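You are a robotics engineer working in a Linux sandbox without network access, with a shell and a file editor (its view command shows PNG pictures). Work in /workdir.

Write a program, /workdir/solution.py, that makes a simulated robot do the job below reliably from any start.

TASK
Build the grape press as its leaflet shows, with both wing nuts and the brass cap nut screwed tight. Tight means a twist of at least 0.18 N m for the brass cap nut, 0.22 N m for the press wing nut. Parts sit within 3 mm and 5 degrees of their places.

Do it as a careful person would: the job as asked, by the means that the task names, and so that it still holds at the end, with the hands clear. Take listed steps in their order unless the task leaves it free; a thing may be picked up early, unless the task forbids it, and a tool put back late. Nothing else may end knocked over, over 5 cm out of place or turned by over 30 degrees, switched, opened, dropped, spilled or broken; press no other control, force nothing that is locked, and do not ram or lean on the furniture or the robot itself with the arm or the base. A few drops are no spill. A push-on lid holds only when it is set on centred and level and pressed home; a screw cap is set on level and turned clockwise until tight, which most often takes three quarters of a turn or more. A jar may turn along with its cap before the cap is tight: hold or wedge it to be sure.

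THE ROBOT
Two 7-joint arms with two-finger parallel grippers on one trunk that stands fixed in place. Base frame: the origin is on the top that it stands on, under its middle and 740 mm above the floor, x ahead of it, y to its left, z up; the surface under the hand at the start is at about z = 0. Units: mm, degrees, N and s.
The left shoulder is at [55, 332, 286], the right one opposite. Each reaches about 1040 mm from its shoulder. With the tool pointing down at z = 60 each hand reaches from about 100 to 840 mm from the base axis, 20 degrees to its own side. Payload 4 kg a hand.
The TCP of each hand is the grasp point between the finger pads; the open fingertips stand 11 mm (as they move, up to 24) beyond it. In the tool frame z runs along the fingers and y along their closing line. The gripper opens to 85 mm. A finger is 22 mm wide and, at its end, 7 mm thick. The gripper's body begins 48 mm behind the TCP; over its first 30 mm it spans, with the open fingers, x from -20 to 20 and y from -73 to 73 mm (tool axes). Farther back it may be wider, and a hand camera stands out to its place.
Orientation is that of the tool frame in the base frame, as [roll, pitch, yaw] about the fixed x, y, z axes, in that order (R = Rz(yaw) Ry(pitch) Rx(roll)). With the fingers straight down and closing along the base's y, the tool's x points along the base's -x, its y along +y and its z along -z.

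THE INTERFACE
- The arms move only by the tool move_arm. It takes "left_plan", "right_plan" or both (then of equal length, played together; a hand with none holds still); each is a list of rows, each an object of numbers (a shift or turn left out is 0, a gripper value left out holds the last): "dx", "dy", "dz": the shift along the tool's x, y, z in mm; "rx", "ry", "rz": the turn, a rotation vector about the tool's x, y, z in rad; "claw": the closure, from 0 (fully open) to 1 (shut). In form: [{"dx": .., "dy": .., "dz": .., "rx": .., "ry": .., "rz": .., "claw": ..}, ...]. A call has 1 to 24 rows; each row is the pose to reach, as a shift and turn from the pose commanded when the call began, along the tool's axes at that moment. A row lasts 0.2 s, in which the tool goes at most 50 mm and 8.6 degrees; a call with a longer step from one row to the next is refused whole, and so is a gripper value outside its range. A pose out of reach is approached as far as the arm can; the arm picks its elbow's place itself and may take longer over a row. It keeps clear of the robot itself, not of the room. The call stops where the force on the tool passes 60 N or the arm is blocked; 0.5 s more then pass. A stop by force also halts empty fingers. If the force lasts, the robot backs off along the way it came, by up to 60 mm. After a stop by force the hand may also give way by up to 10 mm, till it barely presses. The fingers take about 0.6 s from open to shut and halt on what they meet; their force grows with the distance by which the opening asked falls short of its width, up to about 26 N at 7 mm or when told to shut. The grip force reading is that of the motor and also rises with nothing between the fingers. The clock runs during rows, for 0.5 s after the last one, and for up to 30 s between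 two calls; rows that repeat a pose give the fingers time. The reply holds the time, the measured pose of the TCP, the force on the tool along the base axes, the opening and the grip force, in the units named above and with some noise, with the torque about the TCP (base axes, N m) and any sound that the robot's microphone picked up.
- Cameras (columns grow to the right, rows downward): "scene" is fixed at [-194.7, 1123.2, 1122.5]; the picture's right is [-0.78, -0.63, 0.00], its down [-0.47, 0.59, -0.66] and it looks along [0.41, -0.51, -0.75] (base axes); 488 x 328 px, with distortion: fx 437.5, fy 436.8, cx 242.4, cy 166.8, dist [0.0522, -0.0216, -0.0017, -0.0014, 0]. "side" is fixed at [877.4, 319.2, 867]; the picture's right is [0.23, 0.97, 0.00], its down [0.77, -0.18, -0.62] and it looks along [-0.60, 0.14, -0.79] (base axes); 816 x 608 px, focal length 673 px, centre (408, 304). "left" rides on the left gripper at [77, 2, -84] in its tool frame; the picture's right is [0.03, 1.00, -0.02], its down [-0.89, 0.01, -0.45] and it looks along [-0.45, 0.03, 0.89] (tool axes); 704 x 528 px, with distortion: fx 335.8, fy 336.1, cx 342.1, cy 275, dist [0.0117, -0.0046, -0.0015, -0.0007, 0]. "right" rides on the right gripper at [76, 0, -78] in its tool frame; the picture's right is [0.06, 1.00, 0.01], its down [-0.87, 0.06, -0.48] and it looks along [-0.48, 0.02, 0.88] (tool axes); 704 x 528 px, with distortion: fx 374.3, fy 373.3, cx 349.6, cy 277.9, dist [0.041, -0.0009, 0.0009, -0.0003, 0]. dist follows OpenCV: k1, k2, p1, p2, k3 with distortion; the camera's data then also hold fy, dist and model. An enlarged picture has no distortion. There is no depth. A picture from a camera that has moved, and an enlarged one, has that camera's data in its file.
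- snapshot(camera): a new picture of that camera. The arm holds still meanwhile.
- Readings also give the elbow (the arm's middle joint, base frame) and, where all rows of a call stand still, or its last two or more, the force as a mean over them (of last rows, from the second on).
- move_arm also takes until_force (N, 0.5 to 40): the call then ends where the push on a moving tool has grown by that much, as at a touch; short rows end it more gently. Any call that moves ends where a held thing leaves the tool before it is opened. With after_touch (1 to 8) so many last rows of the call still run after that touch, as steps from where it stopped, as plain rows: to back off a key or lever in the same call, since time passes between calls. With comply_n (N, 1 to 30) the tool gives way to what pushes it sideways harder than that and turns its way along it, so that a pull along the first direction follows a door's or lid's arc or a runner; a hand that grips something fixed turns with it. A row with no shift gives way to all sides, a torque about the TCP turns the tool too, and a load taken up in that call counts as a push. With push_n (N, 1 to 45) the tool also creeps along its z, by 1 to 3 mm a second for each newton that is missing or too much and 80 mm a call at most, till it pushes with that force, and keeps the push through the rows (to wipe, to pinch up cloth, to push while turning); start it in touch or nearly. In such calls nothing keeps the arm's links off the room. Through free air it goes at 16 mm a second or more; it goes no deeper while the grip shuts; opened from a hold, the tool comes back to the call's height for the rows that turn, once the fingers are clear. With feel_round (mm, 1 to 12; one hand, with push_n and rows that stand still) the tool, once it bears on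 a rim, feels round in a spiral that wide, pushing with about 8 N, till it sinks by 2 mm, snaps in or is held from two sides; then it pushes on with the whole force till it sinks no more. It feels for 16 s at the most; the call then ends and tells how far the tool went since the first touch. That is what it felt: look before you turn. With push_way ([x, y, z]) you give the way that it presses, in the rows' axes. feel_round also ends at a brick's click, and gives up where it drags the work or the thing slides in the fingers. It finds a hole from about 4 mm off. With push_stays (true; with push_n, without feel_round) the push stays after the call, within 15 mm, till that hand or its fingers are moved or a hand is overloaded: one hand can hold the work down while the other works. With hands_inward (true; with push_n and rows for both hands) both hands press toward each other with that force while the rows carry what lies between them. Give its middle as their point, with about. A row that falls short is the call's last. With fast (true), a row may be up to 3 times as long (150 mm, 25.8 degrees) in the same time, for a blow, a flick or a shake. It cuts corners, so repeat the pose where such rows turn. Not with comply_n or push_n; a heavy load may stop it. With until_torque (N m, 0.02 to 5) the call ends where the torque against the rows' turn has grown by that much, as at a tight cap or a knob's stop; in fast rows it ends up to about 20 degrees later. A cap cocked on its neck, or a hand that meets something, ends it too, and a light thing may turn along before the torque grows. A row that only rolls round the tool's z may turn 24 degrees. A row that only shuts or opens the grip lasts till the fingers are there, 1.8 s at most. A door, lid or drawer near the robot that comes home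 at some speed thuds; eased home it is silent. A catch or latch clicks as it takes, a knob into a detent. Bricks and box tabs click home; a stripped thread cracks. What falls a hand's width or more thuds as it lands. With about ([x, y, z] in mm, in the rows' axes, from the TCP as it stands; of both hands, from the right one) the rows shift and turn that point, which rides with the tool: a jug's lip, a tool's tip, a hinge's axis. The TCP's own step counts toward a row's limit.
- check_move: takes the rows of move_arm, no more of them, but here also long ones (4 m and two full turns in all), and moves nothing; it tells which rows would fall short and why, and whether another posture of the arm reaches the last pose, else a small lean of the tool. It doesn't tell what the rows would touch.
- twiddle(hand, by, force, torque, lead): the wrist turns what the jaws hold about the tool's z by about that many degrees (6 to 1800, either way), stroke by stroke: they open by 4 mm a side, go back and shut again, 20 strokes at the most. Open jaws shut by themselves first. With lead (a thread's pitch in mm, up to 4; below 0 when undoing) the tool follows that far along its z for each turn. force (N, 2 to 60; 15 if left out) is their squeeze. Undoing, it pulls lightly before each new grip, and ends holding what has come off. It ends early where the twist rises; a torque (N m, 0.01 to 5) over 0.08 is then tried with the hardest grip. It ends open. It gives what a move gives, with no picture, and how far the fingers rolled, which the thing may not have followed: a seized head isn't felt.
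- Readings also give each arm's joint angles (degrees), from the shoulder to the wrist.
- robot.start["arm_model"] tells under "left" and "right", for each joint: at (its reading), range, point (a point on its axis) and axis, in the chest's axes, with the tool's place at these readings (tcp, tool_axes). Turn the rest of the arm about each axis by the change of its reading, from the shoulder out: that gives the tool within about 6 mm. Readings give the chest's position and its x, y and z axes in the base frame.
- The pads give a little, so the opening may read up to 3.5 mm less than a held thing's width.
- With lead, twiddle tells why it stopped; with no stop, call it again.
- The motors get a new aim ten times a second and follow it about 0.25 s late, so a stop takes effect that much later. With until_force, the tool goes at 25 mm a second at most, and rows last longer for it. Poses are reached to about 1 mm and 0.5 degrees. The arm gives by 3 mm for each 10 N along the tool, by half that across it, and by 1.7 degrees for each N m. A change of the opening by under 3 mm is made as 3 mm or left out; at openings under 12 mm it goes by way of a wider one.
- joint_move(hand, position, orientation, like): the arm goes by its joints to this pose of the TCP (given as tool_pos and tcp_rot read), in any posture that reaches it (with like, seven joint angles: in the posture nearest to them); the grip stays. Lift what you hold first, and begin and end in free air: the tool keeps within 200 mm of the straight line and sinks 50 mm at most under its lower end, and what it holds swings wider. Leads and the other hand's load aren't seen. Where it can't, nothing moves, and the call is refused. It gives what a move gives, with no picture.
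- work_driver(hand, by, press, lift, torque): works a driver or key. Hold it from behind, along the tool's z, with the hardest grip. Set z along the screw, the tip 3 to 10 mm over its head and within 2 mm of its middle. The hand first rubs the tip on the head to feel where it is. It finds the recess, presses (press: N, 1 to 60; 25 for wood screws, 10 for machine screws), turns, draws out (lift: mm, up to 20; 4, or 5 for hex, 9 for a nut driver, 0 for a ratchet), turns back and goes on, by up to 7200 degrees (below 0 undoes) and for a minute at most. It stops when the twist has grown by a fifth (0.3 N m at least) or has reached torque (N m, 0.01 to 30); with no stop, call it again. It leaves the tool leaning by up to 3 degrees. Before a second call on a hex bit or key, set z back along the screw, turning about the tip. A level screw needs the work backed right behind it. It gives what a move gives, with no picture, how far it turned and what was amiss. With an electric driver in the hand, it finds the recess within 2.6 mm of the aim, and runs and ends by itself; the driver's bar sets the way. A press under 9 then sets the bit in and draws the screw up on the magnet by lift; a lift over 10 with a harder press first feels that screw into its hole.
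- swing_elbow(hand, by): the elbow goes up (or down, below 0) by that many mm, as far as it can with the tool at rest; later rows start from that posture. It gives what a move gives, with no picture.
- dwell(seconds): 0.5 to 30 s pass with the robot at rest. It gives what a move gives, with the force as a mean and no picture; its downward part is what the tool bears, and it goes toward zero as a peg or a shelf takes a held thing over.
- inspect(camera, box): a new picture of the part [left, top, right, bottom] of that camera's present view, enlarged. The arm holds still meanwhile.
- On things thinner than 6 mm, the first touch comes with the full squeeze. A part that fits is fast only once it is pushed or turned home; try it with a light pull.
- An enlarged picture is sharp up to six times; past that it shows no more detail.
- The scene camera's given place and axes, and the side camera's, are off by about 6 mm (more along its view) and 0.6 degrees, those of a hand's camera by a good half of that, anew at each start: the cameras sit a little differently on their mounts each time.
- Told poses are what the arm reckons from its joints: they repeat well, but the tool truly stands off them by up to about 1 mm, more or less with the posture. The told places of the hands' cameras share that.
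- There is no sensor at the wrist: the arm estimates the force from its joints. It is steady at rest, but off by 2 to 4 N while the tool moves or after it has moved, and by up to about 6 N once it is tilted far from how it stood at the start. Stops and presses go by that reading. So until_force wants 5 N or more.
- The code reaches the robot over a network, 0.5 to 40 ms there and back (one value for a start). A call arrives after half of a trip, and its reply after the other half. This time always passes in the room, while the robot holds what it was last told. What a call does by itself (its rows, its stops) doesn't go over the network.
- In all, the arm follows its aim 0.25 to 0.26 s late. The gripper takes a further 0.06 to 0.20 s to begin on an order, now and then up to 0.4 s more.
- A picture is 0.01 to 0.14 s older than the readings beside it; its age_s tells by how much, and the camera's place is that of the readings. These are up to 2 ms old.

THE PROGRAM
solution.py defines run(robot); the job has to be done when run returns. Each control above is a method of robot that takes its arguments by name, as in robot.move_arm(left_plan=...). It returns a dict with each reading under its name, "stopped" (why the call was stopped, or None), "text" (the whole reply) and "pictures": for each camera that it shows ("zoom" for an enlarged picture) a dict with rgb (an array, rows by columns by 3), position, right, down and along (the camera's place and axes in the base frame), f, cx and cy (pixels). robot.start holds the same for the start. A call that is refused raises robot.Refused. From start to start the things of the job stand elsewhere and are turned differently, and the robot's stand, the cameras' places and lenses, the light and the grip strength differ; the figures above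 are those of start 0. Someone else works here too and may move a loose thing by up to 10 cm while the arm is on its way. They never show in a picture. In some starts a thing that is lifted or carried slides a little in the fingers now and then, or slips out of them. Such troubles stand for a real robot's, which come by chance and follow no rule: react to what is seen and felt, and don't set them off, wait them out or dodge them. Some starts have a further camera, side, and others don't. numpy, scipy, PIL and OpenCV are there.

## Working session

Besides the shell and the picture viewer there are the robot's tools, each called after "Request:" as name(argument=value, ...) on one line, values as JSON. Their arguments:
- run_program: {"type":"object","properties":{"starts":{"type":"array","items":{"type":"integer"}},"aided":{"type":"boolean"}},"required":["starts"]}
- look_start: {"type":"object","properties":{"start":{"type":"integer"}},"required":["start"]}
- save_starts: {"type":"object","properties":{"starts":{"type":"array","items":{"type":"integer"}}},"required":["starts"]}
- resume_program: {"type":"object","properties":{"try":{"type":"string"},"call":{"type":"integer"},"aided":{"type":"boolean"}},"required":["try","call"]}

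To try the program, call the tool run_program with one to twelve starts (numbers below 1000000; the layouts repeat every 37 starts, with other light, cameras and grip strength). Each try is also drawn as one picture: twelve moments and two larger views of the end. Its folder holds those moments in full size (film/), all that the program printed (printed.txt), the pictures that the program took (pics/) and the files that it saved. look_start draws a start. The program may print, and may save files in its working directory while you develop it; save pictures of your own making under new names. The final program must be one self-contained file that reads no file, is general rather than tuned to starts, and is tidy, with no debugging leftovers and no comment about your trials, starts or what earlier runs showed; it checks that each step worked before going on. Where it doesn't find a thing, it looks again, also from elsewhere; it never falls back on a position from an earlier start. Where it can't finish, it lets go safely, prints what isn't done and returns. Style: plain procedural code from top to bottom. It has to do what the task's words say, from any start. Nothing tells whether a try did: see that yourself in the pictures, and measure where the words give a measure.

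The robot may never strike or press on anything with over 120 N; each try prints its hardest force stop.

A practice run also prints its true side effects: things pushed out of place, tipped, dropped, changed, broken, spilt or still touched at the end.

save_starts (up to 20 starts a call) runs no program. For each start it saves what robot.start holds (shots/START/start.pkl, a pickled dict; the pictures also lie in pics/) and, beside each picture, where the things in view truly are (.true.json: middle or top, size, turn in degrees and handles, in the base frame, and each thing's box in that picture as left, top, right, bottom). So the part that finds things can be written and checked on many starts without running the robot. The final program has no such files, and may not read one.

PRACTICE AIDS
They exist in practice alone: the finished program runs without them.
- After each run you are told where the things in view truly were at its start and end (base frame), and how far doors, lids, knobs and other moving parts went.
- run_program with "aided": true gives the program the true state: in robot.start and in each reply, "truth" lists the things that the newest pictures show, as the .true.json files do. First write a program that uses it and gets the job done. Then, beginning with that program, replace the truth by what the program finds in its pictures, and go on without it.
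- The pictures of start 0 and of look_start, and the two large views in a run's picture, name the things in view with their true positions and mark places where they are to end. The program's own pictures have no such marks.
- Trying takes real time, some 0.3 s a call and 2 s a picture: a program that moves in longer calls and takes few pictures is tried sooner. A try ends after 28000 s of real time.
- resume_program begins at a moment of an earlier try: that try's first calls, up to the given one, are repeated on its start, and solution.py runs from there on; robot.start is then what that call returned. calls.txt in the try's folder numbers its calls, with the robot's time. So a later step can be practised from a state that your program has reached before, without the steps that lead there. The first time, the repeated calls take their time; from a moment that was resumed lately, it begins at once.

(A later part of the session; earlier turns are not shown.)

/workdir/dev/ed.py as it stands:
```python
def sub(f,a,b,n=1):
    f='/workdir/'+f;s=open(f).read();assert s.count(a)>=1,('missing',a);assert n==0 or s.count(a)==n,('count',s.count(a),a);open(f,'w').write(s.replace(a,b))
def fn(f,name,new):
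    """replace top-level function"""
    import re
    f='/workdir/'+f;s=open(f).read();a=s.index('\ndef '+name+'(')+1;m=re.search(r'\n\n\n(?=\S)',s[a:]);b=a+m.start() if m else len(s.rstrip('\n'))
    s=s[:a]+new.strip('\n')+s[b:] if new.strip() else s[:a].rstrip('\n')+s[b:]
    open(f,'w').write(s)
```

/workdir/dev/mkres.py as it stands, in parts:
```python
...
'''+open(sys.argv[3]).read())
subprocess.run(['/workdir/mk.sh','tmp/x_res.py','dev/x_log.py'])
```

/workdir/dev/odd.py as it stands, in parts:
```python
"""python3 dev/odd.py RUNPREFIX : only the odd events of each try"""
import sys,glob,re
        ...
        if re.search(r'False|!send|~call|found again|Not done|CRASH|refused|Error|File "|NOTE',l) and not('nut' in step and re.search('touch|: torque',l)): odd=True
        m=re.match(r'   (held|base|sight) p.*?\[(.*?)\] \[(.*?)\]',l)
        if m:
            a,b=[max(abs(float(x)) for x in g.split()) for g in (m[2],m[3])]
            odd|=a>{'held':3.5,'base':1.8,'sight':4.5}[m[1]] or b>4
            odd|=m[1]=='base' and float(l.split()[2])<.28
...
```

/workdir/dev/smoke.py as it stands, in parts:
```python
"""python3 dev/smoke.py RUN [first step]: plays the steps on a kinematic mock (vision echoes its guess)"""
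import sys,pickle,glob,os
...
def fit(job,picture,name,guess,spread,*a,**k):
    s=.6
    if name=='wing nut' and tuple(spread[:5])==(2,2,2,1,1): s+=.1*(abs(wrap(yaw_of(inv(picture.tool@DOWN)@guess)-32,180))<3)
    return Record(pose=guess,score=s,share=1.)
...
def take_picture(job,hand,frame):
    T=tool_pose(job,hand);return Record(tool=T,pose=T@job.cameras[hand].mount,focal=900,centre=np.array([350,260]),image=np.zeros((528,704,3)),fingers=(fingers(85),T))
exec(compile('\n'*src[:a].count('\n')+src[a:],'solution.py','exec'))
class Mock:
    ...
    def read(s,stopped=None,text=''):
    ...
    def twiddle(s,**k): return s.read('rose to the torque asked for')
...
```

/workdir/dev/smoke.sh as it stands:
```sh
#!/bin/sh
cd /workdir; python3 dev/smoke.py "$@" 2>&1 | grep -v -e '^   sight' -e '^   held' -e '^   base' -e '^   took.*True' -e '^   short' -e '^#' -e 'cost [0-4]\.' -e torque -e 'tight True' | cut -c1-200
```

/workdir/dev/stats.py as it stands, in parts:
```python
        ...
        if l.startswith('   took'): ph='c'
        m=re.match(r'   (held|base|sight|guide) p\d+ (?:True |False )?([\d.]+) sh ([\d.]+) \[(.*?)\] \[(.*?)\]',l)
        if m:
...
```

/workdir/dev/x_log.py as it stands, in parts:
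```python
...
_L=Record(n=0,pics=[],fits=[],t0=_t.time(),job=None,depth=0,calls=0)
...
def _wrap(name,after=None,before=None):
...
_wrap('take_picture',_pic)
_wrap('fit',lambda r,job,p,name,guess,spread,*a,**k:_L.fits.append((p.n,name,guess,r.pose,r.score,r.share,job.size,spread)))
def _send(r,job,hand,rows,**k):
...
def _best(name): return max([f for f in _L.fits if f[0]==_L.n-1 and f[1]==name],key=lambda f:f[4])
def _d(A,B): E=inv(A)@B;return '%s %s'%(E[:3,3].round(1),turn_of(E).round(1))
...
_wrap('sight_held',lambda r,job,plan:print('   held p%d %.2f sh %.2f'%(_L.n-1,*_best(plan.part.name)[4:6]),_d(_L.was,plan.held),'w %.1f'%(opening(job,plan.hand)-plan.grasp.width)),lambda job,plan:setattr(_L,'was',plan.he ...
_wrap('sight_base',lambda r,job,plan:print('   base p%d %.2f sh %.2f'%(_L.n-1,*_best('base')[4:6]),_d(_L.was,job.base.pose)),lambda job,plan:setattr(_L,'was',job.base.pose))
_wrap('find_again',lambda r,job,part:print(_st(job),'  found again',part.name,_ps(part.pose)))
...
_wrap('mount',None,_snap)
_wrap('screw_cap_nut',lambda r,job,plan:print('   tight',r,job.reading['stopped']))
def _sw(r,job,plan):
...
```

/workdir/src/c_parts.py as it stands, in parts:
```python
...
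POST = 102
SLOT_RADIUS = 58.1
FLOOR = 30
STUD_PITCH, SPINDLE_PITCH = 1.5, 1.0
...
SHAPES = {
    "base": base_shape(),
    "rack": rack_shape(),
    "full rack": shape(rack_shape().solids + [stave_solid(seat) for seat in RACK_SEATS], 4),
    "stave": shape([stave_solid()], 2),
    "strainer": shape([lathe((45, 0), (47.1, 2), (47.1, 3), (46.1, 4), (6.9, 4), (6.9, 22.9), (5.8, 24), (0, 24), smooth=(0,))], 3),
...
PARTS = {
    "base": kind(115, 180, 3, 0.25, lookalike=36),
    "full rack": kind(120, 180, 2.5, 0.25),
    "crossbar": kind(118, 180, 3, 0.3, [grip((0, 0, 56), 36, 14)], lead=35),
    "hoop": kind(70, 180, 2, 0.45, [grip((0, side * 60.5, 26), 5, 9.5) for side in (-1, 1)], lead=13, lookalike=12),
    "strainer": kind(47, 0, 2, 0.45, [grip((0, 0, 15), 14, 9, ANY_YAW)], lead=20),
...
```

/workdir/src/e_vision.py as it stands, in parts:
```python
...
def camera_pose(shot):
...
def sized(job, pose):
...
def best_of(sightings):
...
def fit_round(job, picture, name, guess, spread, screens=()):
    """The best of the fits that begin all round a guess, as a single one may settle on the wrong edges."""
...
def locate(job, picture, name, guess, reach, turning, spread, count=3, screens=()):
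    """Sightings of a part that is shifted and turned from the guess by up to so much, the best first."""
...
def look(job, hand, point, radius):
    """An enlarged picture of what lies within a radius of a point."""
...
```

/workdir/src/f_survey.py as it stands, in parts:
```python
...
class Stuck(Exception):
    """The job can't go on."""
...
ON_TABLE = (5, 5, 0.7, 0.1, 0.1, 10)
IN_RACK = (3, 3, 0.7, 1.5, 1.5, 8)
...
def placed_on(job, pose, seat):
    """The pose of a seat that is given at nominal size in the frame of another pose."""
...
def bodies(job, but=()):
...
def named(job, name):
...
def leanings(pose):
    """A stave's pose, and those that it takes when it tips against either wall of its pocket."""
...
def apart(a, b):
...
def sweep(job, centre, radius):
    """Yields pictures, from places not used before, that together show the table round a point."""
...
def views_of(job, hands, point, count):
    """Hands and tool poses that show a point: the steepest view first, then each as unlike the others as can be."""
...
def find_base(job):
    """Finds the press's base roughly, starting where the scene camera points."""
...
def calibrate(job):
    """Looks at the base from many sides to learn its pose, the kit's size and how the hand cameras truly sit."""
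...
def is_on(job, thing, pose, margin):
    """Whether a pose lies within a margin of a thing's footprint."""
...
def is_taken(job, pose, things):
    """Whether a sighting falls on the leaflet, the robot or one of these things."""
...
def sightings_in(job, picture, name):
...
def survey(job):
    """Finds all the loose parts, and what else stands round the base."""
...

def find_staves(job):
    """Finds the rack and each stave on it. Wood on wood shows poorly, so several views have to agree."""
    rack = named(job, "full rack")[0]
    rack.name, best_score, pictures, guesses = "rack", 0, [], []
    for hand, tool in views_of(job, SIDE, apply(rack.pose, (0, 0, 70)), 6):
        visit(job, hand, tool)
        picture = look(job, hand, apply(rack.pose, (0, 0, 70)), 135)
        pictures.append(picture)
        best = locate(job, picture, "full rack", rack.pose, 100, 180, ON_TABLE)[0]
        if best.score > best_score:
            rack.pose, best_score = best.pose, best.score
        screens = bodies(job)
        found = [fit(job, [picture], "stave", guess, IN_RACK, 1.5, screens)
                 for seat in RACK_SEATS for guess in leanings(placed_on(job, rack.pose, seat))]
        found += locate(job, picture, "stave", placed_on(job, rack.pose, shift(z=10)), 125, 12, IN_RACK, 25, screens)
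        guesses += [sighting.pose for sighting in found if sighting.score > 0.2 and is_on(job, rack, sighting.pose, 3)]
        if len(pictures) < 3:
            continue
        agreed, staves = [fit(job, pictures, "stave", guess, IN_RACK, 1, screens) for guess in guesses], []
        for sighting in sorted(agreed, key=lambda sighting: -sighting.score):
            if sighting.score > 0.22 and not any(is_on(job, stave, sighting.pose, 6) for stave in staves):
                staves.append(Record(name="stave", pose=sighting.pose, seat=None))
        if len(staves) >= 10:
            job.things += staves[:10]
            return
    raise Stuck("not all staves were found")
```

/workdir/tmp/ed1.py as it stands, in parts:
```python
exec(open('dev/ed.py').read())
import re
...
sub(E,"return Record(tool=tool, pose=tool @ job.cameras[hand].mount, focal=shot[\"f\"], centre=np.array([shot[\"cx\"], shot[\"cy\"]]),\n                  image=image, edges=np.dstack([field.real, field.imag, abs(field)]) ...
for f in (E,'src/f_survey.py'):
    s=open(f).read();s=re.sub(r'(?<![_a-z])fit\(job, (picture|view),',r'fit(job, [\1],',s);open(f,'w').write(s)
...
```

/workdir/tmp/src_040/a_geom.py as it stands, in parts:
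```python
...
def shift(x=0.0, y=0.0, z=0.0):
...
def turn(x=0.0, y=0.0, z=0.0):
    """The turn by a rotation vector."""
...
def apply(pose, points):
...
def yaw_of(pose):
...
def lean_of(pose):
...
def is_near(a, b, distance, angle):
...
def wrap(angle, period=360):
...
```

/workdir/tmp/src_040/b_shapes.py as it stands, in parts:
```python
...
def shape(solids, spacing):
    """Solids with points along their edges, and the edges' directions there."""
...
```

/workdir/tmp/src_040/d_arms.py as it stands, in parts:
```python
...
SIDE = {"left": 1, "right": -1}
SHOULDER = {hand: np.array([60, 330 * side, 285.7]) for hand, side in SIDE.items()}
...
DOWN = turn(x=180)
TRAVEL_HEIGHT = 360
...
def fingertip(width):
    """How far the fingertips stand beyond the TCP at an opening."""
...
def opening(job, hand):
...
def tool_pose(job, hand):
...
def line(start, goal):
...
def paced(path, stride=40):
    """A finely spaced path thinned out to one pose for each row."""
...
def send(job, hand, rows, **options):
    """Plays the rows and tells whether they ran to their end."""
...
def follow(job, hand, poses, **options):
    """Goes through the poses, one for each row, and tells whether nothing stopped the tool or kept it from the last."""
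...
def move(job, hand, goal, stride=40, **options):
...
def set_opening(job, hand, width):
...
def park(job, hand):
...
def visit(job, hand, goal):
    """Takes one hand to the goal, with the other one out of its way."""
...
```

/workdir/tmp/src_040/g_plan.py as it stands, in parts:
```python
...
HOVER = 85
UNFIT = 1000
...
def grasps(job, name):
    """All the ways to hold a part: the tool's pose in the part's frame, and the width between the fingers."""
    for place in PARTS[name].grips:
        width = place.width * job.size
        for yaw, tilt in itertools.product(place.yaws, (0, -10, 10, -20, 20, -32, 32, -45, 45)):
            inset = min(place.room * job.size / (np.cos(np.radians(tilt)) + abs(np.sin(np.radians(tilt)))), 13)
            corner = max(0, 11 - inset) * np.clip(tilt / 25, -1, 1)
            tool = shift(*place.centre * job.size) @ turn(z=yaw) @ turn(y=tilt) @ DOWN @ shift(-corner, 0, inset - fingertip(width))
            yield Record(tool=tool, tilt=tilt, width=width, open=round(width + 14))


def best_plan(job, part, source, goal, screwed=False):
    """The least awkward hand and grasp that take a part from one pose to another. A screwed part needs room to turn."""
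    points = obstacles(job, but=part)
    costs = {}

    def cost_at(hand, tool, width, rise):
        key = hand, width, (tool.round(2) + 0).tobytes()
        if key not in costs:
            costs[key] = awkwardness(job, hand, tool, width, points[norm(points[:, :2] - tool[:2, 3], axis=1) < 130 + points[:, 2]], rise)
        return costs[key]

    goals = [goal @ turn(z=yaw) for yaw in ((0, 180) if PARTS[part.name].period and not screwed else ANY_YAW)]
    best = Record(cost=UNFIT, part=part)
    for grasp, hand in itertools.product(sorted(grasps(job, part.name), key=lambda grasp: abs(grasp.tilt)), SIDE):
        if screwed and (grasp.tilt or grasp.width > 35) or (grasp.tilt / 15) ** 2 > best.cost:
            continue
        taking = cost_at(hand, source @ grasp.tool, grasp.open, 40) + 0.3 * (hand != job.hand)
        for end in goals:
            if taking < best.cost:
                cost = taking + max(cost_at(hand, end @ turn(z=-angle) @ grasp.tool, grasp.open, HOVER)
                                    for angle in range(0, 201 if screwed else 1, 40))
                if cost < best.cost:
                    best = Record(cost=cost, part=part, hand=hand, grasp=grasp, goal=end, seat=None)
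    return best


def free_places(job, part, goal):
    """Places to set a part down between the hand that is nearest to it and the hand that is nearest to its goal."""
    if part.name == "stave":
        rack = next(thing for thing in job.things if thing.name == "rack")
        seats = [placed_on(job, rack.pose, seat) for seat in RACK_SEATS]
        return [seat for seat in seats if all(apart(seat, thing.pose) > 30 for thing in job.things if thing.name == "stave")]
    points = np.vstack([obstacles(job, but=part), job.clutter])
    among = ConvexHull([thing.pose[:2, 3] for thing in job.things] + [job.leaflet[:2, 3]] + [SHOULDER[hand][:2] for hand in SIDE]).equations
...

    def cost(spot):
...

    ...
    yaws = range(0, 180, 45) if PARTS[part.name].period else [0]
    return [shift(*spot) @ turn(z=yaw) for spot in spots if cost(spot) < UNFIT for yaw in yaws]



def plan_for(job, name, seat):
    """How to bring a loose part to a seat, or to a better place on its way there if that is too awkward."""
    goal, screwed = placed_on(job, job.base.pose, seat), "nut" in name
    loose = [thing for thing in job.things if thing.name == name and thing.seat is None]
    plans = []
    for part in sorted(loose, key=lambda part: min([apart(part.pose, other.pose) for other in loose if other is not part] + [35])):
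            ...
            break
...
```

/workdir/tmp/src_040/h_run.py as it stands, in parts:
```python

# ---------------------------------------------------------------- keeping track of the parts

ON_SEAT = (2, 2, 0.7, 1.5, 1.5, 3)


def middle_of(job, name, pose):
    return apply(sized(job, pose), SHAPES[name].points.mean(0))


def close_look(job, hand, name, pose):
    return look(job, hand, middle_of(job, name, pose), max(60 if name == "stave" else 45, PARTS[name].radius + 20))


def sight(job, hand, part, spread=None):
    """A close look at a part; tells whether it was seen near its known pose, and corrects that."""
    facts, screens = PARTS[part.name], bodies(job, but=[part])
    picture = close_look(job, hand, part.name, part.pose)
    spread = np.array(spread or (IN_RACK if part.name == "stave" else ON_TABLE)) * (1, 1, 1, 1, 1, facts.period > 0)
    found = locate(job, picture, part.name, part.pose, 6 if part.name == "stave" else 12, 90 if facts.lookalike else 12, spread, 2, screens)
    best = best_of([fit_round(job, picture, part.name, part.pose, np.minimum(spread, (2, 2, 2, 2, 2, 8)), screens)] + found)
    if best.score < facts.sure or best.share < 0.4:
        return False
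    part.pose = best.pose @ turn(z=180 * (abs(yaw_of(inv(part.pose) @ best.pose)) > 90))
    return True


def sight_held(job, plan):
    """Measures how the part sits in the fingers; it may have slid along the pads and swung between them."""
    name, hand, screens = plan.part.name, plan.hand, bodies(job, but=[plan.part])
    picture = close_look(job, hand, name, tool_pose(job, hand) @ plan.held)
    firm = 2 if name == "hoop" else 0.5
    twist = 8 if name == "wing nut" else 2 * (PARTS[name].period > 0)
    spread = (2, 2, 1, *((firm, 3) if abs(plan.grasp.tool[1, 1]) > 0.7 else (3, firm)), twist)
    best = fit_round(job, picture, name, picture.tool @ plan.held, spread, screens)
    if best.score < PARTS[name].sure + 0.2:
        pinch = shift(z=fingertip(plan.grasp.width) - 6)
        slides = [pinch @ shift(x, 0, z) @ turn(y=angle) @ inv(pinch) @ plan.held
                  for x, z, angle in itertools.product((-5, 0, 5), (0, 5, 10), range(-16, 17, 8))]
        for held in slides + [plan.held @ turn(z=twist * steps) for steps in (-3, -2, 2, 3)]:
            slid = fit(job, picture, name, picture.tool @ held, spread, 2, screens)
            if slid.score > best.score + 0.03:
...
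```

```bash
cd /workdir && cat > tmp/ed2.py <<'EOF'
exec(open('dev/ed.py').read())
F='src/f_survey.py'
fn(F,'find_staves','''
def find_staves(job):
    """Finds the rack and each stave on it. Wood on wood shows poorly, so several views have to agree."""
    rack = named(job, "full rack")[0]
    rack.name, best_score, pictures, guesses, staves = "rack", 0, [], [], []
    for hand, tool in views_of(job, SIDE, apply(rack.pose, (0, 0, 70)), 6):
        visit(job, hand, tool)
        picture = look(job, hand, apply(rack.pose, (0, 0, 70)), 135)
        pictures.append(picture)
        best = locate(job, picture, "full rack", rack.pose, 100, 180, ON_TABLE)[0]
        if best.score > best_score:
            rack.pose, best_score = best.pose, best.score
        screens = bodies(job)
        found = [fit(job, [picture], "stave", guess, IN_RACK, 1.5, screens)
                 for seat in RACK_SEATS for guess in leanings(placed_on(job, rack.pose, seat))]
        found += locate(job, picture, "stave", placed_on(job, rack.pose, shift(z=10)), 125, 12, IN_RACK, 25, screens)
        guesses += [sighting.pose for sighting in found if sighting.score > 0.2 and is_on(job, rack, sighting.pose, 3)]
        if len(pictures) < 3:
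            continue
        agreed, staves = [fit(job, pictures, "stave", guess, IN_RACK, 1, screens) for guess in guesses], []
        for sighting in sorted(agreed, key=lambda sighting: -sighting.score):
            if not any(is_on(job, stave, sighting.pose, 6) for stave in staves):
                staves.append(Record(name="stave", pose=sighting.pose, seat=None, score=sighting.score))
        if len(staves) >= 10 and staves[9].score > 0.24:
            break
    if len(staves) < 10:
        raise Stuck("not all staves were found")
    job.things += staves[:10]
''')
G='src/g_plan.py'
sub(G,'''yield Record(tool=tool, tilt=tilt, width=width, open=round(width + 14))''','''yield Record(tool=tool, tilt=tilt, centre=place.centre * job.size, width=width, open=round(width + 14))''')
sub(G,'''def best_plan(job''','''def is_started(part, goal):
    """Whether a part that fastens has begun to go onto its seat, so that it must not be lifted."""
    return (part.name == "hoop" or "nut" in part.name) and is_near(part.pose, goal, 16, 360)


def best_plan(job''')
sub(G,'''    best = Record(cost=UNFIT, part=part)
''','''    if is_started(part, goal) and not screwed:
        goals = [end for end in goals if abs(yaw_of(inv(end) @ source)) <= 90]
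    best = Record(cost=UNFIT, part=part)
''')
sub(G,'''grasp.tool, grasp.open, HOVER)
''','''grasp.tool, grasp.open, PARTS[part.name].hover)
''')
sub(G,'''        rack = next(thing for thing in job.things if thing.name == "rack")
        seats = [placed_on(job, rack.pose, seat) for seat in RACK_SEATS]
        return [seat for seat in seats if all(apart(seat, thing.pose) > 30 for thing in job.things if thing.name == "stave")]''',
'''        seats = [placed_on(job, named(job, "rack")[0].pose, seat) for seat in RACK_SEATS]
        return [seat for seat in seats if all(apart(seat, stave.pose) > 30 for stave in named(job, "stave"))]''')
sub(G,'''if cost(spot) < UNFIT for yaw in yaws]



''','''if cost(spot) < UNFIT for yaw in yaws]


''')
sub(G,'''    loose = [thing for thing in job.things if thing.name == name and thing.seat is None]
''','''    loose = [thing for thing in named(job, name) if thing.seat is None]
    loose = [part for part in loose if is_started(part, goal)] or loose
''')
open('src/h_run.py','w').write('''

# ---------------------------------------------------------------- keeping track of the parts

ON_SEAT = (2, 2, 0.7, 1.5, 1.5, 3)
AT_REST = (1.5, 1.5, 0.7, 0.3, 0.3, 2)


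def middle_of(job, name, pose):
    return apply(sized(job, pose), SHAPES[name].points.mean(0))


def close_look(job, hand, name, pose):
    return look(job, hand, middle_of(job, name, pose), max(60 if name == "stave" else 45, PARTS[name].radius + 20))


def sight(job, hand, part, spread=None):
    """A close look at a part; tells whether it was seen near its known pose, and corrects that."""
    facts, screens, stave = PARTS[part.name], bodies(job, but=[part]), part.name == "stave"
    picture = close_look(job, hand, part.name, part.pose)
    spread = np.array(spread or (IN_RACK if stave else ON_TABLE)) * (1, 1, 1, 1, 1, facts.period > 0)
    found = locate(job, picture, part.name, part.pose, 6 if stave else 12, 90 if facts.lookalike else 12, spread, 2, screens)
    best = best_of(found + [fit_round(job, picture, part.name, guess, np.minimum(spread, (2, 2, 2, 2, 2, 8)), screens)
                            for guess in (leanings(part.pose) if stave else [part.pose])])
    if best.score < facts.sure or best.share < 0.4:
        return False
    part.pose = best.pose @ turn(z=180 * (abs(yaw_of(inv(part.pose) @ best.pose)) > 90))
    return True


def sight_held(job, plan):
    """Sinks a little and measures how the part sits in the fingers; it may have slid along the pads and swung between them.

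    Only the edges that keep their place in the picture while the hand sinks are the part's."""
    name, hand, screens = plan.part.name, plan.hand, bodies(job, but=[plan.part])
    before = close_look(job, hand, name, tool_pose(job, hand) @ plan.held)
    move(job, hand, shift(z=-30) @ tool_pose(job, hand), 15)
    picture = take_picture(job, hand, before.frame)
    picture.edges = np.where(before.edges[..., 2:] < picture.edges[..., 2:], before.edges, picture.edges)
    firm = 2 if name == "hoop" else 0.5
    twist = 8 if name == "wing nut" else 2 * (PARTS[name].period > 0)
    spread = (2, 2, 1, *((firm, 3) if abs(plan.grasp.tool[1, 1]) > 0.7 else (3, firm)), twist)
    best = fit_round(job, picture, name, picture.tool @ plan.held, spread, screens)
    if best.score < PARTS[name].sure + 0.2:
        pinch = shift(z=fingertip(plan.grasp.width) - 6)
        slides = [pinch @ shift(x, 0, z) @ turn(y=angle) @ inv(pinch) @ plan.held
                  for x, z, angle in itertools.product((-5, 0, 5), (0, 5, 10), range(-16, 17, 8))]
        for held in slides + [plan.held @ turn(z=twist * steps) for steps in (-3, -2, 2, 3)]:
            slid = fit(job, [picture], name, picture.tool @ held, spread, 2, screens)
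            if slid.score > best.score + 0.03:
                best = slid
    if best.score > 0.6 * PARTS[name].sure:
        plan.held = inv(picture.tool) @ best.pose
    return best.score > 0.6 * PARTS[name].sure


def move_base(job, pose):
    """Notes the base's pose, and with it the poses of the parts that sit on it."""
    for thing in job.things:
        if thing.seat is not None:
            thing.pose = placed_on(job, pose, thing.seat)


def sight_seat(job, plan):
    """Measures the goal from where the hand is now, by the thing that takes the part; tells whether that was there."""
    name, on_base = plan.part.name, inv(job.base.pose) @ plan.goal
    host = named(job, "crossbar")[0] if name in ("handle", "cap nut") else job.base
    if plan.seat[2, 3] > 150:
        picture = look(job, plan.hand, plan.goal[:3, 3], PARTS[name].radius + 45)
    else:
        picture = look(job, plan.hand, apply(job.base.pose, (0, 0, 60)), 140)
    screens = bodies(job, but=[host, plan.part]) + [(SHAPES[name], sized(job, picture.tool @ plan.held))]
    best = fit(job, [picture], host.name, host.pose, (1, 1, 0.3, 0.02, 0.02, 0.3), 2, screens)
    if best.score > PARTS[host.name].sure:
        move_base(job, best.pose @ inv(host.pose) @ job.base.pose)
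        plan.goal = job.base.pose @ on_base
    return best.score > PARTS[host.name].sure or best.share < 0.15


def find_again(job, part):
    """Looks for a part that is not where it was, in ever wider circles."""
    others = [thing for thing in job.things if thing is not part and (thing.seat is None or part is not job.base)]
    for radius in (130, 300, 600):
        for picture in sweep(job, np.r_[part.pose[:2, 3], job.base.pose[2, 3]], radius):
            for sighting in sightings_in(job, picture, part.name):
                if not is_taken(job, sighting.pose, others):
                    part.pose = sighting.pose @ turn(z=180 * (abs(yaw_of(inv(part.pose) @ sighting.pose)) > 90))
                    move_base(job, job.base.pose)
                    return
    raise Stuck(f"the {part.name} is lost")


# ---------------------------------------------------------------- handling parts

def holds(job, plan):
    return max(plan.grasp.width - 4, 2) < opening(job, plan.hand) < plan.grasp.width + 3


def take(job, plan):
    """Grips the part, if it still lies where it was planned for."""
    hand, part, planned = plan.hand, plan.part, plan.part.pose
    if visit(job, hand, part.pose @ plan.grasp.tool @ shift(z=-HOVER)):
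        set_opening(job, hand, 85)
        if not sight(job, hand, part):
            find_again(job, part)
            return False
        if not is_near(planned, part.pose, 6, 8):
            return False
        tool = part.pose @ plan.grasp.tool
        set_opening(job, hand, plan.grasp.open)
        if move(job, hand, tool @ shift(z=-35)) and move(job, hand, tool, 5, until_force=12):
            picture = close_look(job, hand, part.name, part.pose)
            best = fit_round(job, picture, part.name, part.pose, AT_REST, bodies(job, but=[part]))
            if best.score > 0.6 * PARTS[part.name].sure:
                plan.source, plan.held = best.pose, inv(picture.tool) @ best.pose
                plan.held[1, 3] -= apply(plan.held, plan.grasp.centre)[1]
                set_opening(job, hand, 0)
                if holds(job, plan):
                    return True
                set_opening(job, hand, plan.grasp.open)
        move(job, hand, tool @ shift(z=-HOVER))
    job.failed.append((hand, part.pose @ plan.grasp.tool))
    return False


def lower(job, plan, goal, lead):
    """Lowers the held part till it bears on something, eases off, and tells how far it stays above the goal."""
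    hand, tool, here = plan.hand, goal @ inv(plan.held), tool_pose(job, plan.hand)
    above = shift(z=(here - tool)[2, 3]) @ tool
    if not follow(job, hand, paced(line(here, above), 15) + paced(line(above, shift(z=lead + 5) @ tool), 15)):
        return UNFIT
    if move(job, hand, shift(z=-1.5) @ tool, 3, until_force=12):
        here = tool_pose(job, hand)
        follow(job, hand, [shift(z=(here - tool)[2, 3] + 1.5) @ here])
    return (tool_pose(job, hand) - tool)[2, 3]


def insert(job, plan):
    """Carries the held part to the press and tells whether it got onto its seat, or is ready to be fastened there."""
    hand, name = plan.hand, plan.part.name
    lead = PARTS[name].lead * job.size
    for go, aside in zip((travel, move, move, move, move), ((0, 0), (0, 1.5), (0, -1.5), (1.5, 0), (-1.5, 0))):
        if not (holds(job, plan) and go(job, hand, shift(z=PARTS[name].hover) @ plan.goal @ inv(plan.held))):
            break
        if not sight_seat(job, plan):
            find_again(job, job.base)
            return False
        if not (holds(job, plan) and sight_held(job, plan)):
            break
        if name == "hoop" or lower(job, plan, plan.goal @ shift(*aside), lead) < (lead + 3 if "nut" in name else 9):
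            return holds(job, plan)
    if holds(job, plan):
        job.failed.append((hand, plan.goal @ plan.grasp.tool))
    return False


def set_down(job, plan, place):
    """Carries the held part to a place on the table or in the rack, and tells whether it stands there."""
    plan.seat, plan.goal = None, place
    hover = shift(z=PARTS[plan.part.name].hover) @ place @ inv(plan.held)
    if not (holds(job, plan) and (visit(job, plan.hand, hover) or is_near(tool_pose(job, plan.hand), hover, 40, 10))):
        return False
    sight_held(job, plan)
    return holds(job, plan) and lower(job, plan, place, 22 if plan.part.name == "stave" else 5) < 9


def carry(job, plan):
    """Lifts the held part and tells whether it got onto the press; else it is set down on its way there, or put back."""
    inserted, places = False, [plan.source] if plan.seat is not None else [plan.goal, plan.source]
    try:
        move(job, plan.hand, shift(z=40) @ tool_pose(job, plan.hand), 12)
        inserted = plan.seat is not None and insert(job, plan)
    finally:
        if not inserted:
            any(set_down(job, plan, place) for place in places)
    return inserted


def let_go(job, plan):
    """Opens the fingers and backs off; tells whether the part was left at its goal or its source, and notes its pose."""
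    hand, part = plan.hand, plan.part
    part.pose = tool_pose(job, hand) @ plan.held
    places = [place for place in (plan.goal, plan.source) if apart(part.pose, place) < 20]
    if places and not is_started(part, plan.goal):
        part.pose = places[0] @ turn(z=yaw_of(inv(places[0]) @ part.pose))
    set_opening(job, hand, max(plan.grasp.open, opening(job, hand)))
    if tool_pose(job, hand)[2, 3] < TRAVEL_HEIGHT - HOVER:
        move(job, hand, tool_pose(job, hand) @ shift(z=-HOVER), 25)
    return len(places) > 0


def press_hoop(job, plan):
    """Presses the hoop onto the staves and centres it. Held by one lug, it has to be leaned to its far side and stirred."""
    hand, lug, rows = plan.hand, shift(*plan.grasp.centre), np.arange(1, 97)
    leans = np.interp(rows, (6, 30, 84, 94), (0, 5, 5, 0)) * np.sign(plan.grasp.centre[1])
    stirs = np.interp(rows, (6, 18, 76, 86), (0, 3, 3, 0)) * np.exp(1j * np.pi * rows / 6)
    for depth in (13.5, 15, 17, 19):
        height = min((tool_pose(job, hand) @ plan.held - plan.goal)[2, 3], 18)
        move(job, hand, shift(z=height) @ plan.goal @ inv(plan.held), 15)
        heights = np.interp(rows, (0, 6, 40, 84, 94), (height, height / 2, -depth, -depth, -1))
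        follow(job, hand, [plan.goal @ shift(stir.real, stir.imag, z) @ lug @ turn(x=lean) @ inv(lug) @ inv(plan.held)
                           for z, lean, stir in zip(heights, leans, stirs)], until_force=30)
        picture = close_look(job, hand, "hoop", plan.goal)
        best = best_of(fit_round(job, picture, "hoop", shift(z=z) @ plan.goal, (2, 2, 2, 2, 2, 3)) for z in (0, 5, 10))
        if best.score < PARTS["hoop"].sure:
            return False
        plan.held, height = inv(picture.tool) @ best.pose, (best.pose - plan.goal)[2, 3]
        if height < 1.5 and lean_of(best.pose) < 2:
            if holds(job, plan):
                move(job, hand, shift(z=height) @ plan.goal @ inv(plan.held), 1)
            return True
        if not holds(job, plan):
            break
    return False


def screw_wing_nut(job, plan):
    """Turns the held wing nut down by half turns. It is tight when the torque rises with its wings against the pads."""
    hand, held = plan.hand, plan.held
    held = turn(z=-wrap(yaw_of(held), 180)) @ shift(*-held[:3, 3]) @ held
    held[:3, 3] = plan.held[:3, 3]
    first = nut = tool_pose(job, hand) @ held
    begin, stops = wrap(yaw_of(inv(nut) @ plan.goal) - 105) + 105, 0
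    for _ in range(26):
        angles = np.linspace(0, np.clip(225 - begin, 10, 180), 25)[1:]
        rows = [{"rz": float(np.radians(angle)), "dz": float(STUD_PITCH * angle / 360)} for angle in angles]
        pushing = {"push_n": 6} if nut[2, 3] > first[2, 3] - 1 else {}
        ran = send(job, hand, rows, about=held[:3, 3].tolist(), until_torque=0.6, **pushing)
        set_opening(job, hand, 62)
        picture = look(job, hand, nut[:3, 3], 45)
        unslipped = picture.tool @ held
        best = best_of(fit(job, [picture], "wing nut", unslipped @ turn(z=lag), (2, 2, 2, 1, 1, 8), 1.5) for lag in range(-24, 57, 8))
        if best.score < PARTS["wing nut"].sure:
            return False
        nut, plan.held = best.pose, inv(picture.tool) @ best.pose
        stops = stops + 1 if not ran and yaw_of(inv(unslipped) @ nut) > 24 else 0
        if stops == 2:
            return True
        start = shift(*first[:2, 3], nut[2, 3]) @ turn(z=yaw_of(plan.goal))
        now, begin = wrap(yaw_of(inv(unslipped) @ start) - 105) + 105, wrap(yaw_of(inv(nut) @ start) - 75, 180) + 75
        way_back = [start @ turn(z=-angle) @ inv(held) for angle in np.linspace(now, begin, 12)]
        follow(job, hand, way_back, fast=True)
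        follow(job, hand, way_back[-1:])
        set_opening(job, hand, 0)
    return False


def screw_cap_nut(job, plan):
    """Turns the held cap nut down and tells whether the torque rose."""
    for _ in range(6):
        job.reading = job.robot.twiddle(hand=plan.hand, by=1080, force=20, torque=0.35, lead=SPINDLE_PITCH)
        if "torque asked" in (job.reading["stopped"] or ""):
            return True
    return False


def mount(job, name, seat):
    """Puts a part on its seat, and tries again till it is seen to sit there."""
    fasten = {"hoop": press_hoop, "wing nut": screw_wing_nut, "cap nut": screw_cap_nut}.get(name)
    middle = shift(*SHAPES[name].points.mean(0))
    for _ in range(12):
        plan = plan_for(job, name, seat)
        if not take(job, plan):
            continue
        part = plan.part
        try:
            inserted = plan.seat is not None and is_started(part, plan.goal) or carry(job, plan)
            fast = not fasten or inserted and fasten(job, plan)
        finally:
            known = let_go(job, plan)
        if not (known and sight(job, plan.hand, part, ON_SEAT if inserted else None)):
            find_again(job, part)
        elif plan.seat is not None and fast:
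            turned = plan.goal @ turn(z=yaw_of(inv(plan.goal) @ part.pose))
            if is_near(part.pose @ middle, (turned if "nut" in name else plan.goal) @ middle, 3, 5):
                part.seat = inv(sized(job, job.base.pose)) @ sized(job, turned)
                return
    raise Stuck(f"the {name} could not be fitted")


# ---------------------------------------------------------------- the job

def new_job(robot):
    job = Record(robot=robot, reading=robot.start, cameras={}, size=1.0, things=[], views_used=[], failed=[],
                 base=Record(name="base", pose=None, seat=np.eye(4)))
    for hand in SIDE:
        shot = robot.start["pictures"][hand]
        told = inv(tool_pose(job, hand)) @ camera_pose(shot)
        job.cameras[hand] = Record(told=told, mount=told, focal=shot["f"], centre=np.array([shot["cx"], shot["cy"]]),
                                   frame=np.array(shot["rgb"].shape[1::-1]))
    job.hand = min(SIDE, key=lambda hand: tool_pose(job, hand)[1, 3] * SIDE[hand])
    return job


def steps(job):
    """The parts and their seats in the leaflet's order. The slots that are hardest to get at are filled first."""
    def stretch(seat):
        return abs(min(apart(placed_on(job, job.base.pose, seat), shift(*shoulder)) for shoulder in SHOULDER.values()) - 480)

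    slots = [turn(z=36 * slot) @ shift(SLOT_RADIUS, 0, FLOOR) @ turn(z=90) for slot in range(10)]
    return ([("strainer", shift(z=FLOOR))]
            + [("stave", slot) for slot in slots[::5] + sorted(slots[1:5] + slots[6:], key=stretch, reverse=True)]
            + [("hoop", shift(z=117)), ("crossbar", shift(z=116))]
            + [("washer", shift(side * POST, 0, 176)) for side in (1, -1)]
            + [("wing nut", shift(side * POST, 0, 184)) for side in (1, -1)]
            + [("handle", shift(z=194)), ("cap nut", shift(z=208))])


def run(robot):
    job = new_job(robot)
    try:
        for _ in range(3):
            find_base(job)
            if calibrate(job):
                break
        else:
            raise Stuck("the base could not be measured")
        survey(job)
        find_staves(job)
        for name, seat in steps(job):
            mount(job, name, seat)
    except (Stuck, robot.Refused) as reason:
        loose = [thing.name for thing in job.things if thing.seat is None and "rack" not in thing.name]
        print(f"Not done, as {reason}. Still to be fitted:", ", ".join(loose) or "all parts")
    for hand in sorted(SIDE, key=lambda hand: hand != job.hand):
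        with contextlib.suppress(robot.Refused):
            park(job, hand)
''')
X='dev/x_log.py'
sub(X,"_L.fits.append((p.n,name","_L.fits.append((p[0].n,name")
sub(X,"_wrap('sight_base',lambda r,job,plan:print('   base p%d %.2f sh %.2f'%(_L.n-1,*_best('base')[4:6])","_wrap('sight_seat',lambda r,job,plan:print('   base p%d %.2f sh %.2f'%(_L.n-1,*_L.fits[-1][4:6])")
sub(X,"_wrap('screw_cap_nut'","""def _ph(r,job,plan):
    for n in range(_L.n0,_L.n):
        b=max([f for f in _L.fits if f[0]==n],key=lambda f:f[4]);print('   %spressed p%d %.2f'%('NOTE '*(n>_L.n0 or not r),n,b[4]),_d(plan.goal,b[3]),'w %.1f'%_L.pics[n]['w'])
_wrap('press_hoop',_ph,lambda job,plan:setattr(_L,'n0',_L.n))
_wrap('fit_round',lambda r,job,p,name,guess,spread,*a:spread is AT_REST and print('   guide p%d %.2f sh %.2f'%(p.n,r.score,r.share),_d(guess,r.pose)))
_wrap('screw_cap_nut'""")
S='dev/smoke.py'
sub(S,"inv(picture.tool@DOWN)","inv(picture[0].tool@DOWN)")
sub(S,"return Record(tool=T,","return Record(frame=frame,edges=np.zeros((2,2,3)),tool=T,")
EOF
python3 tmp/ed2.py && ./mk.sh dev/x_log.py && dev/smoke.sh 026_start5,026_start2,025_start9,026_start7
```

```text
1466 solution.py
== 026_start5
   guide p1 0.60 sh 1.00 [ 0. -0.  0.] [0. 0. 0.]
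   guide p7 0.60 sh 1.00 [0. 0. 0.] [-0. -0.  0.]
   guide p13 0.60 sh 1.00 [0. 0. 0.] [-0. -0.  0.]
   guide p19 0.60 sh 1.00 [-0.  0.  0.] [-0.  0.  0.]
   guide p25 0.60 sh 1.00 [0. 0. 0.] [ 0.  0. -0.]
   guide p31 0.60 sh 1.00 [0. 0. 0.] [-0.  0. -0.]
   guide p37 0.60 sh 1.00 [-0.  0.  0.] [-0.  0.  0.]
   guide p43 0.60 sh 1.00 [0. 0. 0.] [-0.  0.  0.]
   guide p49 0.60 sh 1.00 [0. 0. 0.] [0. 0. 0.]
   guide p55 0.60 sh 1.00 [0. 0. 0.] [ 0. -0. -0.]
   guide p61 0.60 sh 1.00 [-0.  0.  0.] [ 0. -0.  0.]
   guide p67 0.60 sh 1.00 [ 0. -0.  0.] [-0.  0. -0.]
   pressed p71 0.60 [-0.  0.  0.] [0. 0. 0.] w 4.9
   guide p74 0.60 sh 1.00 [0. 0. 0.] [-0.  0.  0.]
   guide p80 0.60 sh 1.00 [0. 0. 0.] [0. 0. 0.]
   guide p86 0.60 sh 1.00 [ 0. -0. -0.] [-0.  0. -0.]
   guide p92 0.60 sh 1.00 [0. 0. 0.] [ 0. -0. -0.]
[t327 w8 p99] TAKE wing nut (762.9 -7.6 -3.6 y-26.8 l0.0) right cost 5.0 w 22 tool (761.7 -7.0 24.4 y153.2 l20.0) -> (306.3 18.1 24.4 y45.0 l20.0)
   guide p100 0.60 sh 1.00 [ 0. -0.  0.] [-0. -0. -0.]
   guide p105 0.60 sh 1.00 [-0.  0. -0.] [0. 0. 0.]
   guide p113 0.60 sh 1.00 [ 0. -0.  0.] [-0.  0. -0.]
   guide p119 0.60 sh 1.00 [0. 0. 0.] [-0. -0. -0.]
== 026_start2
   guide p125 0.60 sh 1.00 [0. 0. 0.] [-0. -0.  0.]
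   guide p131 0.60 sh 1.00 [-0. -0. -0.] [-0.  0. -0.]
   guide p137 0.60 sh 1.00 [0. 0. 0.] [-0.  0. -0.]
   guide p143 0.60 sh 1.00 [ 0.  0. -0.] [-0. -0. -0.]
   guide p149 0.60 sh 1.00 [-0. -0.  0.] [-0.  0. -0.]
   guide p155 0.60 sh 1.00 [-0. -0.  0.] [ 0. -0. -0.]
   guide p161 0.60 sh 1.00 [0. 0. 0.] [ 0. -0. -0.]
   guide p167 0.60 sh 1.00 [0. 0. 0.] [-0.  0. -0.]
   guide p173 0.60 sh 1.00 [-0. -0.  0.] [-0.  0.  0.]
   guide p179 0.60 sh 1.00 [-0. -0.  0.] [ 0. -0. -0.]
   guide p185 0.60 sh 1.00 [0. 0. 0.] [-0. -0. -0.]
   guide p191 0.60 sh 1.00 [0. 0. 0.] [0. 0. 0.]
   pressed p195 0.60 [0. 0. 0.] [ 0.  0. -0.] w 4.6
   guide p198 0.60 sh 1.00 [-0.  0.  0.] [-0. -0.  0.]
   guide p204 0.60 sh 1.00 [ 0.  0. -0.] [0. 0. 0.]
   guide p210 0.60 sh 1.00 [-0. -0.  0.] [ 0. -0.  0.]
   guide p216 0.60 sh 1.00 [ 0. -0. -0.] [ 0.  0. -0.]
   guide p224 0.60 sh 1.00 [ 0. -0.  0.] [ 0. -0. -0.]
   guide p232 0.60 sh 1.00 [-0.  0.  0.] [ 0. -0. -0.]
   guide p238 0.60 sh 1.00 [-0.  0.  0.] [-0. -0.  0.]
== 025_start9
[t0 w16 p243] TAKE strainer (-17.3 439.3 -0.1 y-0.2 l0.0) left cost 10.2 w 14 tool (-20.0 444.0 32.0 y119.8 l32.0) -> (177.5 558.9 60.2 y-10.1 l32.0)
   guide p244 0.60 sh 1.00 [-0.  0.  0.] [-0.  0. -0.]
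   guide p250 0.60 sh 1.00 [0. 0. 0.] [-0. -0. -0.]
   guide p256 0.60 sh 1.00 [ 0. -0.  0.] [0. 0. 0.]
[t57 w17 p261] TAKE stave (-7.7 734.4 9.3 y-84.8 l0.2) left cost 6.3 w 10 tool (-7.5 736.5 105.4 y95.3 l10.0) -> (137.0 515.1 124.2 y143.9 l10.0)
   guide p262 0.60 sh 1.00 [-0.  0.  0.] [-0.  0.  0.]
   guide p268 0.60 sh 1.00 [-0. -0.  0.] [-0.  0.  0.]
   guide p274 0.60 sh 1.00 [0. 0. 0.] [-0. -0. -0.]
   guide p280 0.60 sh 1.00 [ 0.  0. -0.] [ 0.  0. -0.]
   guide p286 0.60 sh 1.00 [-0.  0.  0.] [-0. -0.  0.]
   guide p292 0.60 sh 1.00 [0. 0. 0.] [ 0. -0. -0.]
   guide p298 0.60 sh 1.00 [ 0. -0.  0.] [ 0.  0. -0.]
   guide p304 0.60 sh 1.00 [-0.  0.  0.] [-0.  0.  0.]
   guide p310 0.60 sh 1.00 [0. 0. 0.] [ 0.  0. -0.]
   pressed p314 0.60 [0. 0. 0.] [0. 0. 0.] w 4.9
   guide p317 0.60 sh 1.00 [-0. -0.  0.] [-0. -0.  0.]
[t258 w21 p322] TAKE washer (95.1 213.2 -1.3 y0.0 l0.0) right cost 10.1 w 24 tool (99.0 211.8 26.4 y160.0 l32.0) -> (173.5 456.2 198.6 y109.9 l32.0)
   guide p323 0.60 sh 1.00 [-0.  0.  0.] [ 0.  0. -0.]
[t280 w22 p328] TAKE washer (157.6 340.0 -1.2 y0.0 l0.0) left cost 12.5 w 24 tool (161.5 338.6 26.4 y-20.0 l32.0) -> (174.9 656.4 198.6 y-50.1 l32.0)
   guide p329 0.60 sh 1.00 [-0. -0.  0.] [ 0. -0. -0.]
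[t305 w27 p334] TAKE wing nut (178.8 288.9 -1.2 y0.5 l0.0) left cost 10.5 w 22 tool (183.1 288.9 27.2 y0.5 l32.0) -> (372.2 555.5 27.2 y-90.0 l32.0)
   guide p335 0.60 sh 1.00 [0. 0. 0.] [-0. -0. -0.]
   guide p340 0.60 sh 1.00 [0. 0. 0.] [ 0.  0. -0.]
[t355 w30 p347] TAKE wing nut (-23.7 250.4 -1.3 y-13.8 l0.0) left cost 18.8 w 22 tool (-32.5 252.6 25.8 y166.2 l45.0) -> (372.2 525.8 25.8 y-90.0 l45.0)
   guide p348 0.60 sh 1.00 [0. 0. 0.] [-0.  0.  0.]
   guide p353 0.60 sh 1.00 [ 0. -0.  0.] [ 0.  0. -0.]
   guide p361 0.60 sh 1.00 [0. 0. 0.] [-0. -0.  0.]
[t429 w33 p366] TAKE cap nut (209.1 394.6 -1.3 y0.0 l0.0) left cost 5.6 w 25 tool (210.6 394.6 26.7 y0.0 l20.0) -> (372.4 536.3 26.7 y80.0 l20.0)
   guide p367 0.60 sh 1.00 [-0. -0. -0.] [ 0.  0. -0.]
   guide p372 0.60 sh 1.00 [0. 0. 0.] [ 0.  0. -0.]
== 026_start7
   guide p378 0.60 sh 1.00 [0. 0. 0.] [-0.  0. -0.]
   guide p384 0.60 sh 1.00 [ 0. -0.  0.] [ 0. -0.  0.]
   guide p390 0.60 sh 1.00 [0. 0. 0.] [ 0. -0. -0.]
   guide p396 0.60 sh 1.00 [-0.  0.  0.] [-0.  0.  0.]
[t80 w35 p401] TAKE stave (117.4 192.6 3.2 y-80.2 l0.2) right cost 6.3 w 10 tool (117.7 190.8 98.9 y99.8 l9.8) -> (310.8 -122.6 117.7 y168.9 l10.0)
   guide p402 0.60 sh 1.00 [ 0.  0. -0.] [-0.  0.  0.]
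   guide p408 0.60 sh 1.00 [0. 0. 0.] [ 0. -0. -0.]
[t113 w36 p413] TAKE stave (37.0 181.5 3.5 y-80.5 l0.4) right cost 5.0 w 10 tool (37.9 179.0 99.2 y99.5 l10.3) -> (269.1 -41.1 117.7 y60.9 l10.0)
   guide p414 0.60 sh 1.00 [-0.  0.  0.] [0. 0. 0.]
   guide p420 0.60 sh 1.00 [-0.  0.  0.] [ 0. -0.  0.]
   guide p426 0.60 sh 1.00 [-0. -0.  0.] [ 0.  0. -0.]
   guide p432 0.60 sh 1.00 [-0.  0.  0.] [-0.  0.  0.]
[t176 w38 p437] TAKE stave (77.3 187.7 3.4 y-79.7 l0.4) right cost 7.7 w 10 tool (78.8 183.5 99.7 y-79.9 l20.1) -> (363.9 -31.3 118.3 y-47.1 l20.0)
   guide p438 0.60 sh 1.00 [0. 0. 0.] [-0.  0.  0.]
   guide p444 0.60 sh 1.00 [ 0. -0.  0.] [0. 0. 0.]
   pressed p448 0.60 [0. 0. 0.] [ 0.  0. -0.] w 4.9
   guide p451 0.60 sh 1.00 [ 0.  0. -0.] [ 0. -0. -0.]
   guide p457 0.60 sh 1.00 [ 0. -0. -0.] [0. 0. 0.]
   guide p463 0.60 sh 1.00 [-0.  0.  0.] [ 0.  0. -0.]
   guide p469 0.60 sh 1.00 [-0. -0.  0.] [ 0. -0.  0.]
   guide p477 0.60 sh 1.00 [ 0.  0. -0.] [-0. -0.  0.]
   guide p482 0.60 sh 1.00 [-0.  0.  0.] [-0. -0.  0.]
   guide p490 0.60 sh 1.00 [-0. -0.  0.] [-0. -0.  0.]
[t384 w49 p495] TAKE cap nut (416.8 -174.3 -7.2 y0.0 l0.0) right cost 6.5 w 25 tool (418.2 -174.8 20.7 y-20.0 l20.0) -> (346.0 132.8 20.7 y-20.0 l20.0)
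   guide p496 0.60 sh 1.00 [0. 0. 0.] [ 0.  0. -0.]
   guide p501 0.60 sh 1.00 [ 0.  0. -0.] [ 0. -0. -0.]
```

```bash
cd /workdir && cat > tmp/ed3.py <<'EOF'
exec(open('dev/ed.py').read())
fn('src/h_run.py','set_down','''
def set_down(job, plan, place):
    """Carries the held part to a place on the table or in the rack, and tells whether it stands there."""
    plan.seat, plan.goal = None, place
    hover = shift(z=PARTS[plan.part.name].hover) @ place @ inv(plan.held)
    if not ((visit(job, plan.hand, hover) or is_near(tool_pose(job, plan.hand), hover, 40, 10)) and holds(job, plan)):
        return False
    sight_held(job, plan)
    return lower(job, plan, place, 22 if plan.part.name == "stave" else 5) < 9
''')
sub('src/h_run.py','''        if not inserted:
            any(set_down(job, plan, place) for place in places)
''','''        for place in places:
            if inserted or not holds(job, plan) or set_down(job, plan, place):
                break
''')
sub('dev/smoke.sh',"-e '^   held'","-e '^   held' -e '^   guide' -e '^   pressed'")
sub('dev/odd.py',"(held|base|sight)","(held|base|sight|guide)")
sub('dev/odd.py',"'sight':4.5}","'sight':4.5,'guide':2.5}")
EOF
python3 tmp/ed3.py && ./mk.sh dev/x_log.py
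```

```text
1467 solution.py
```

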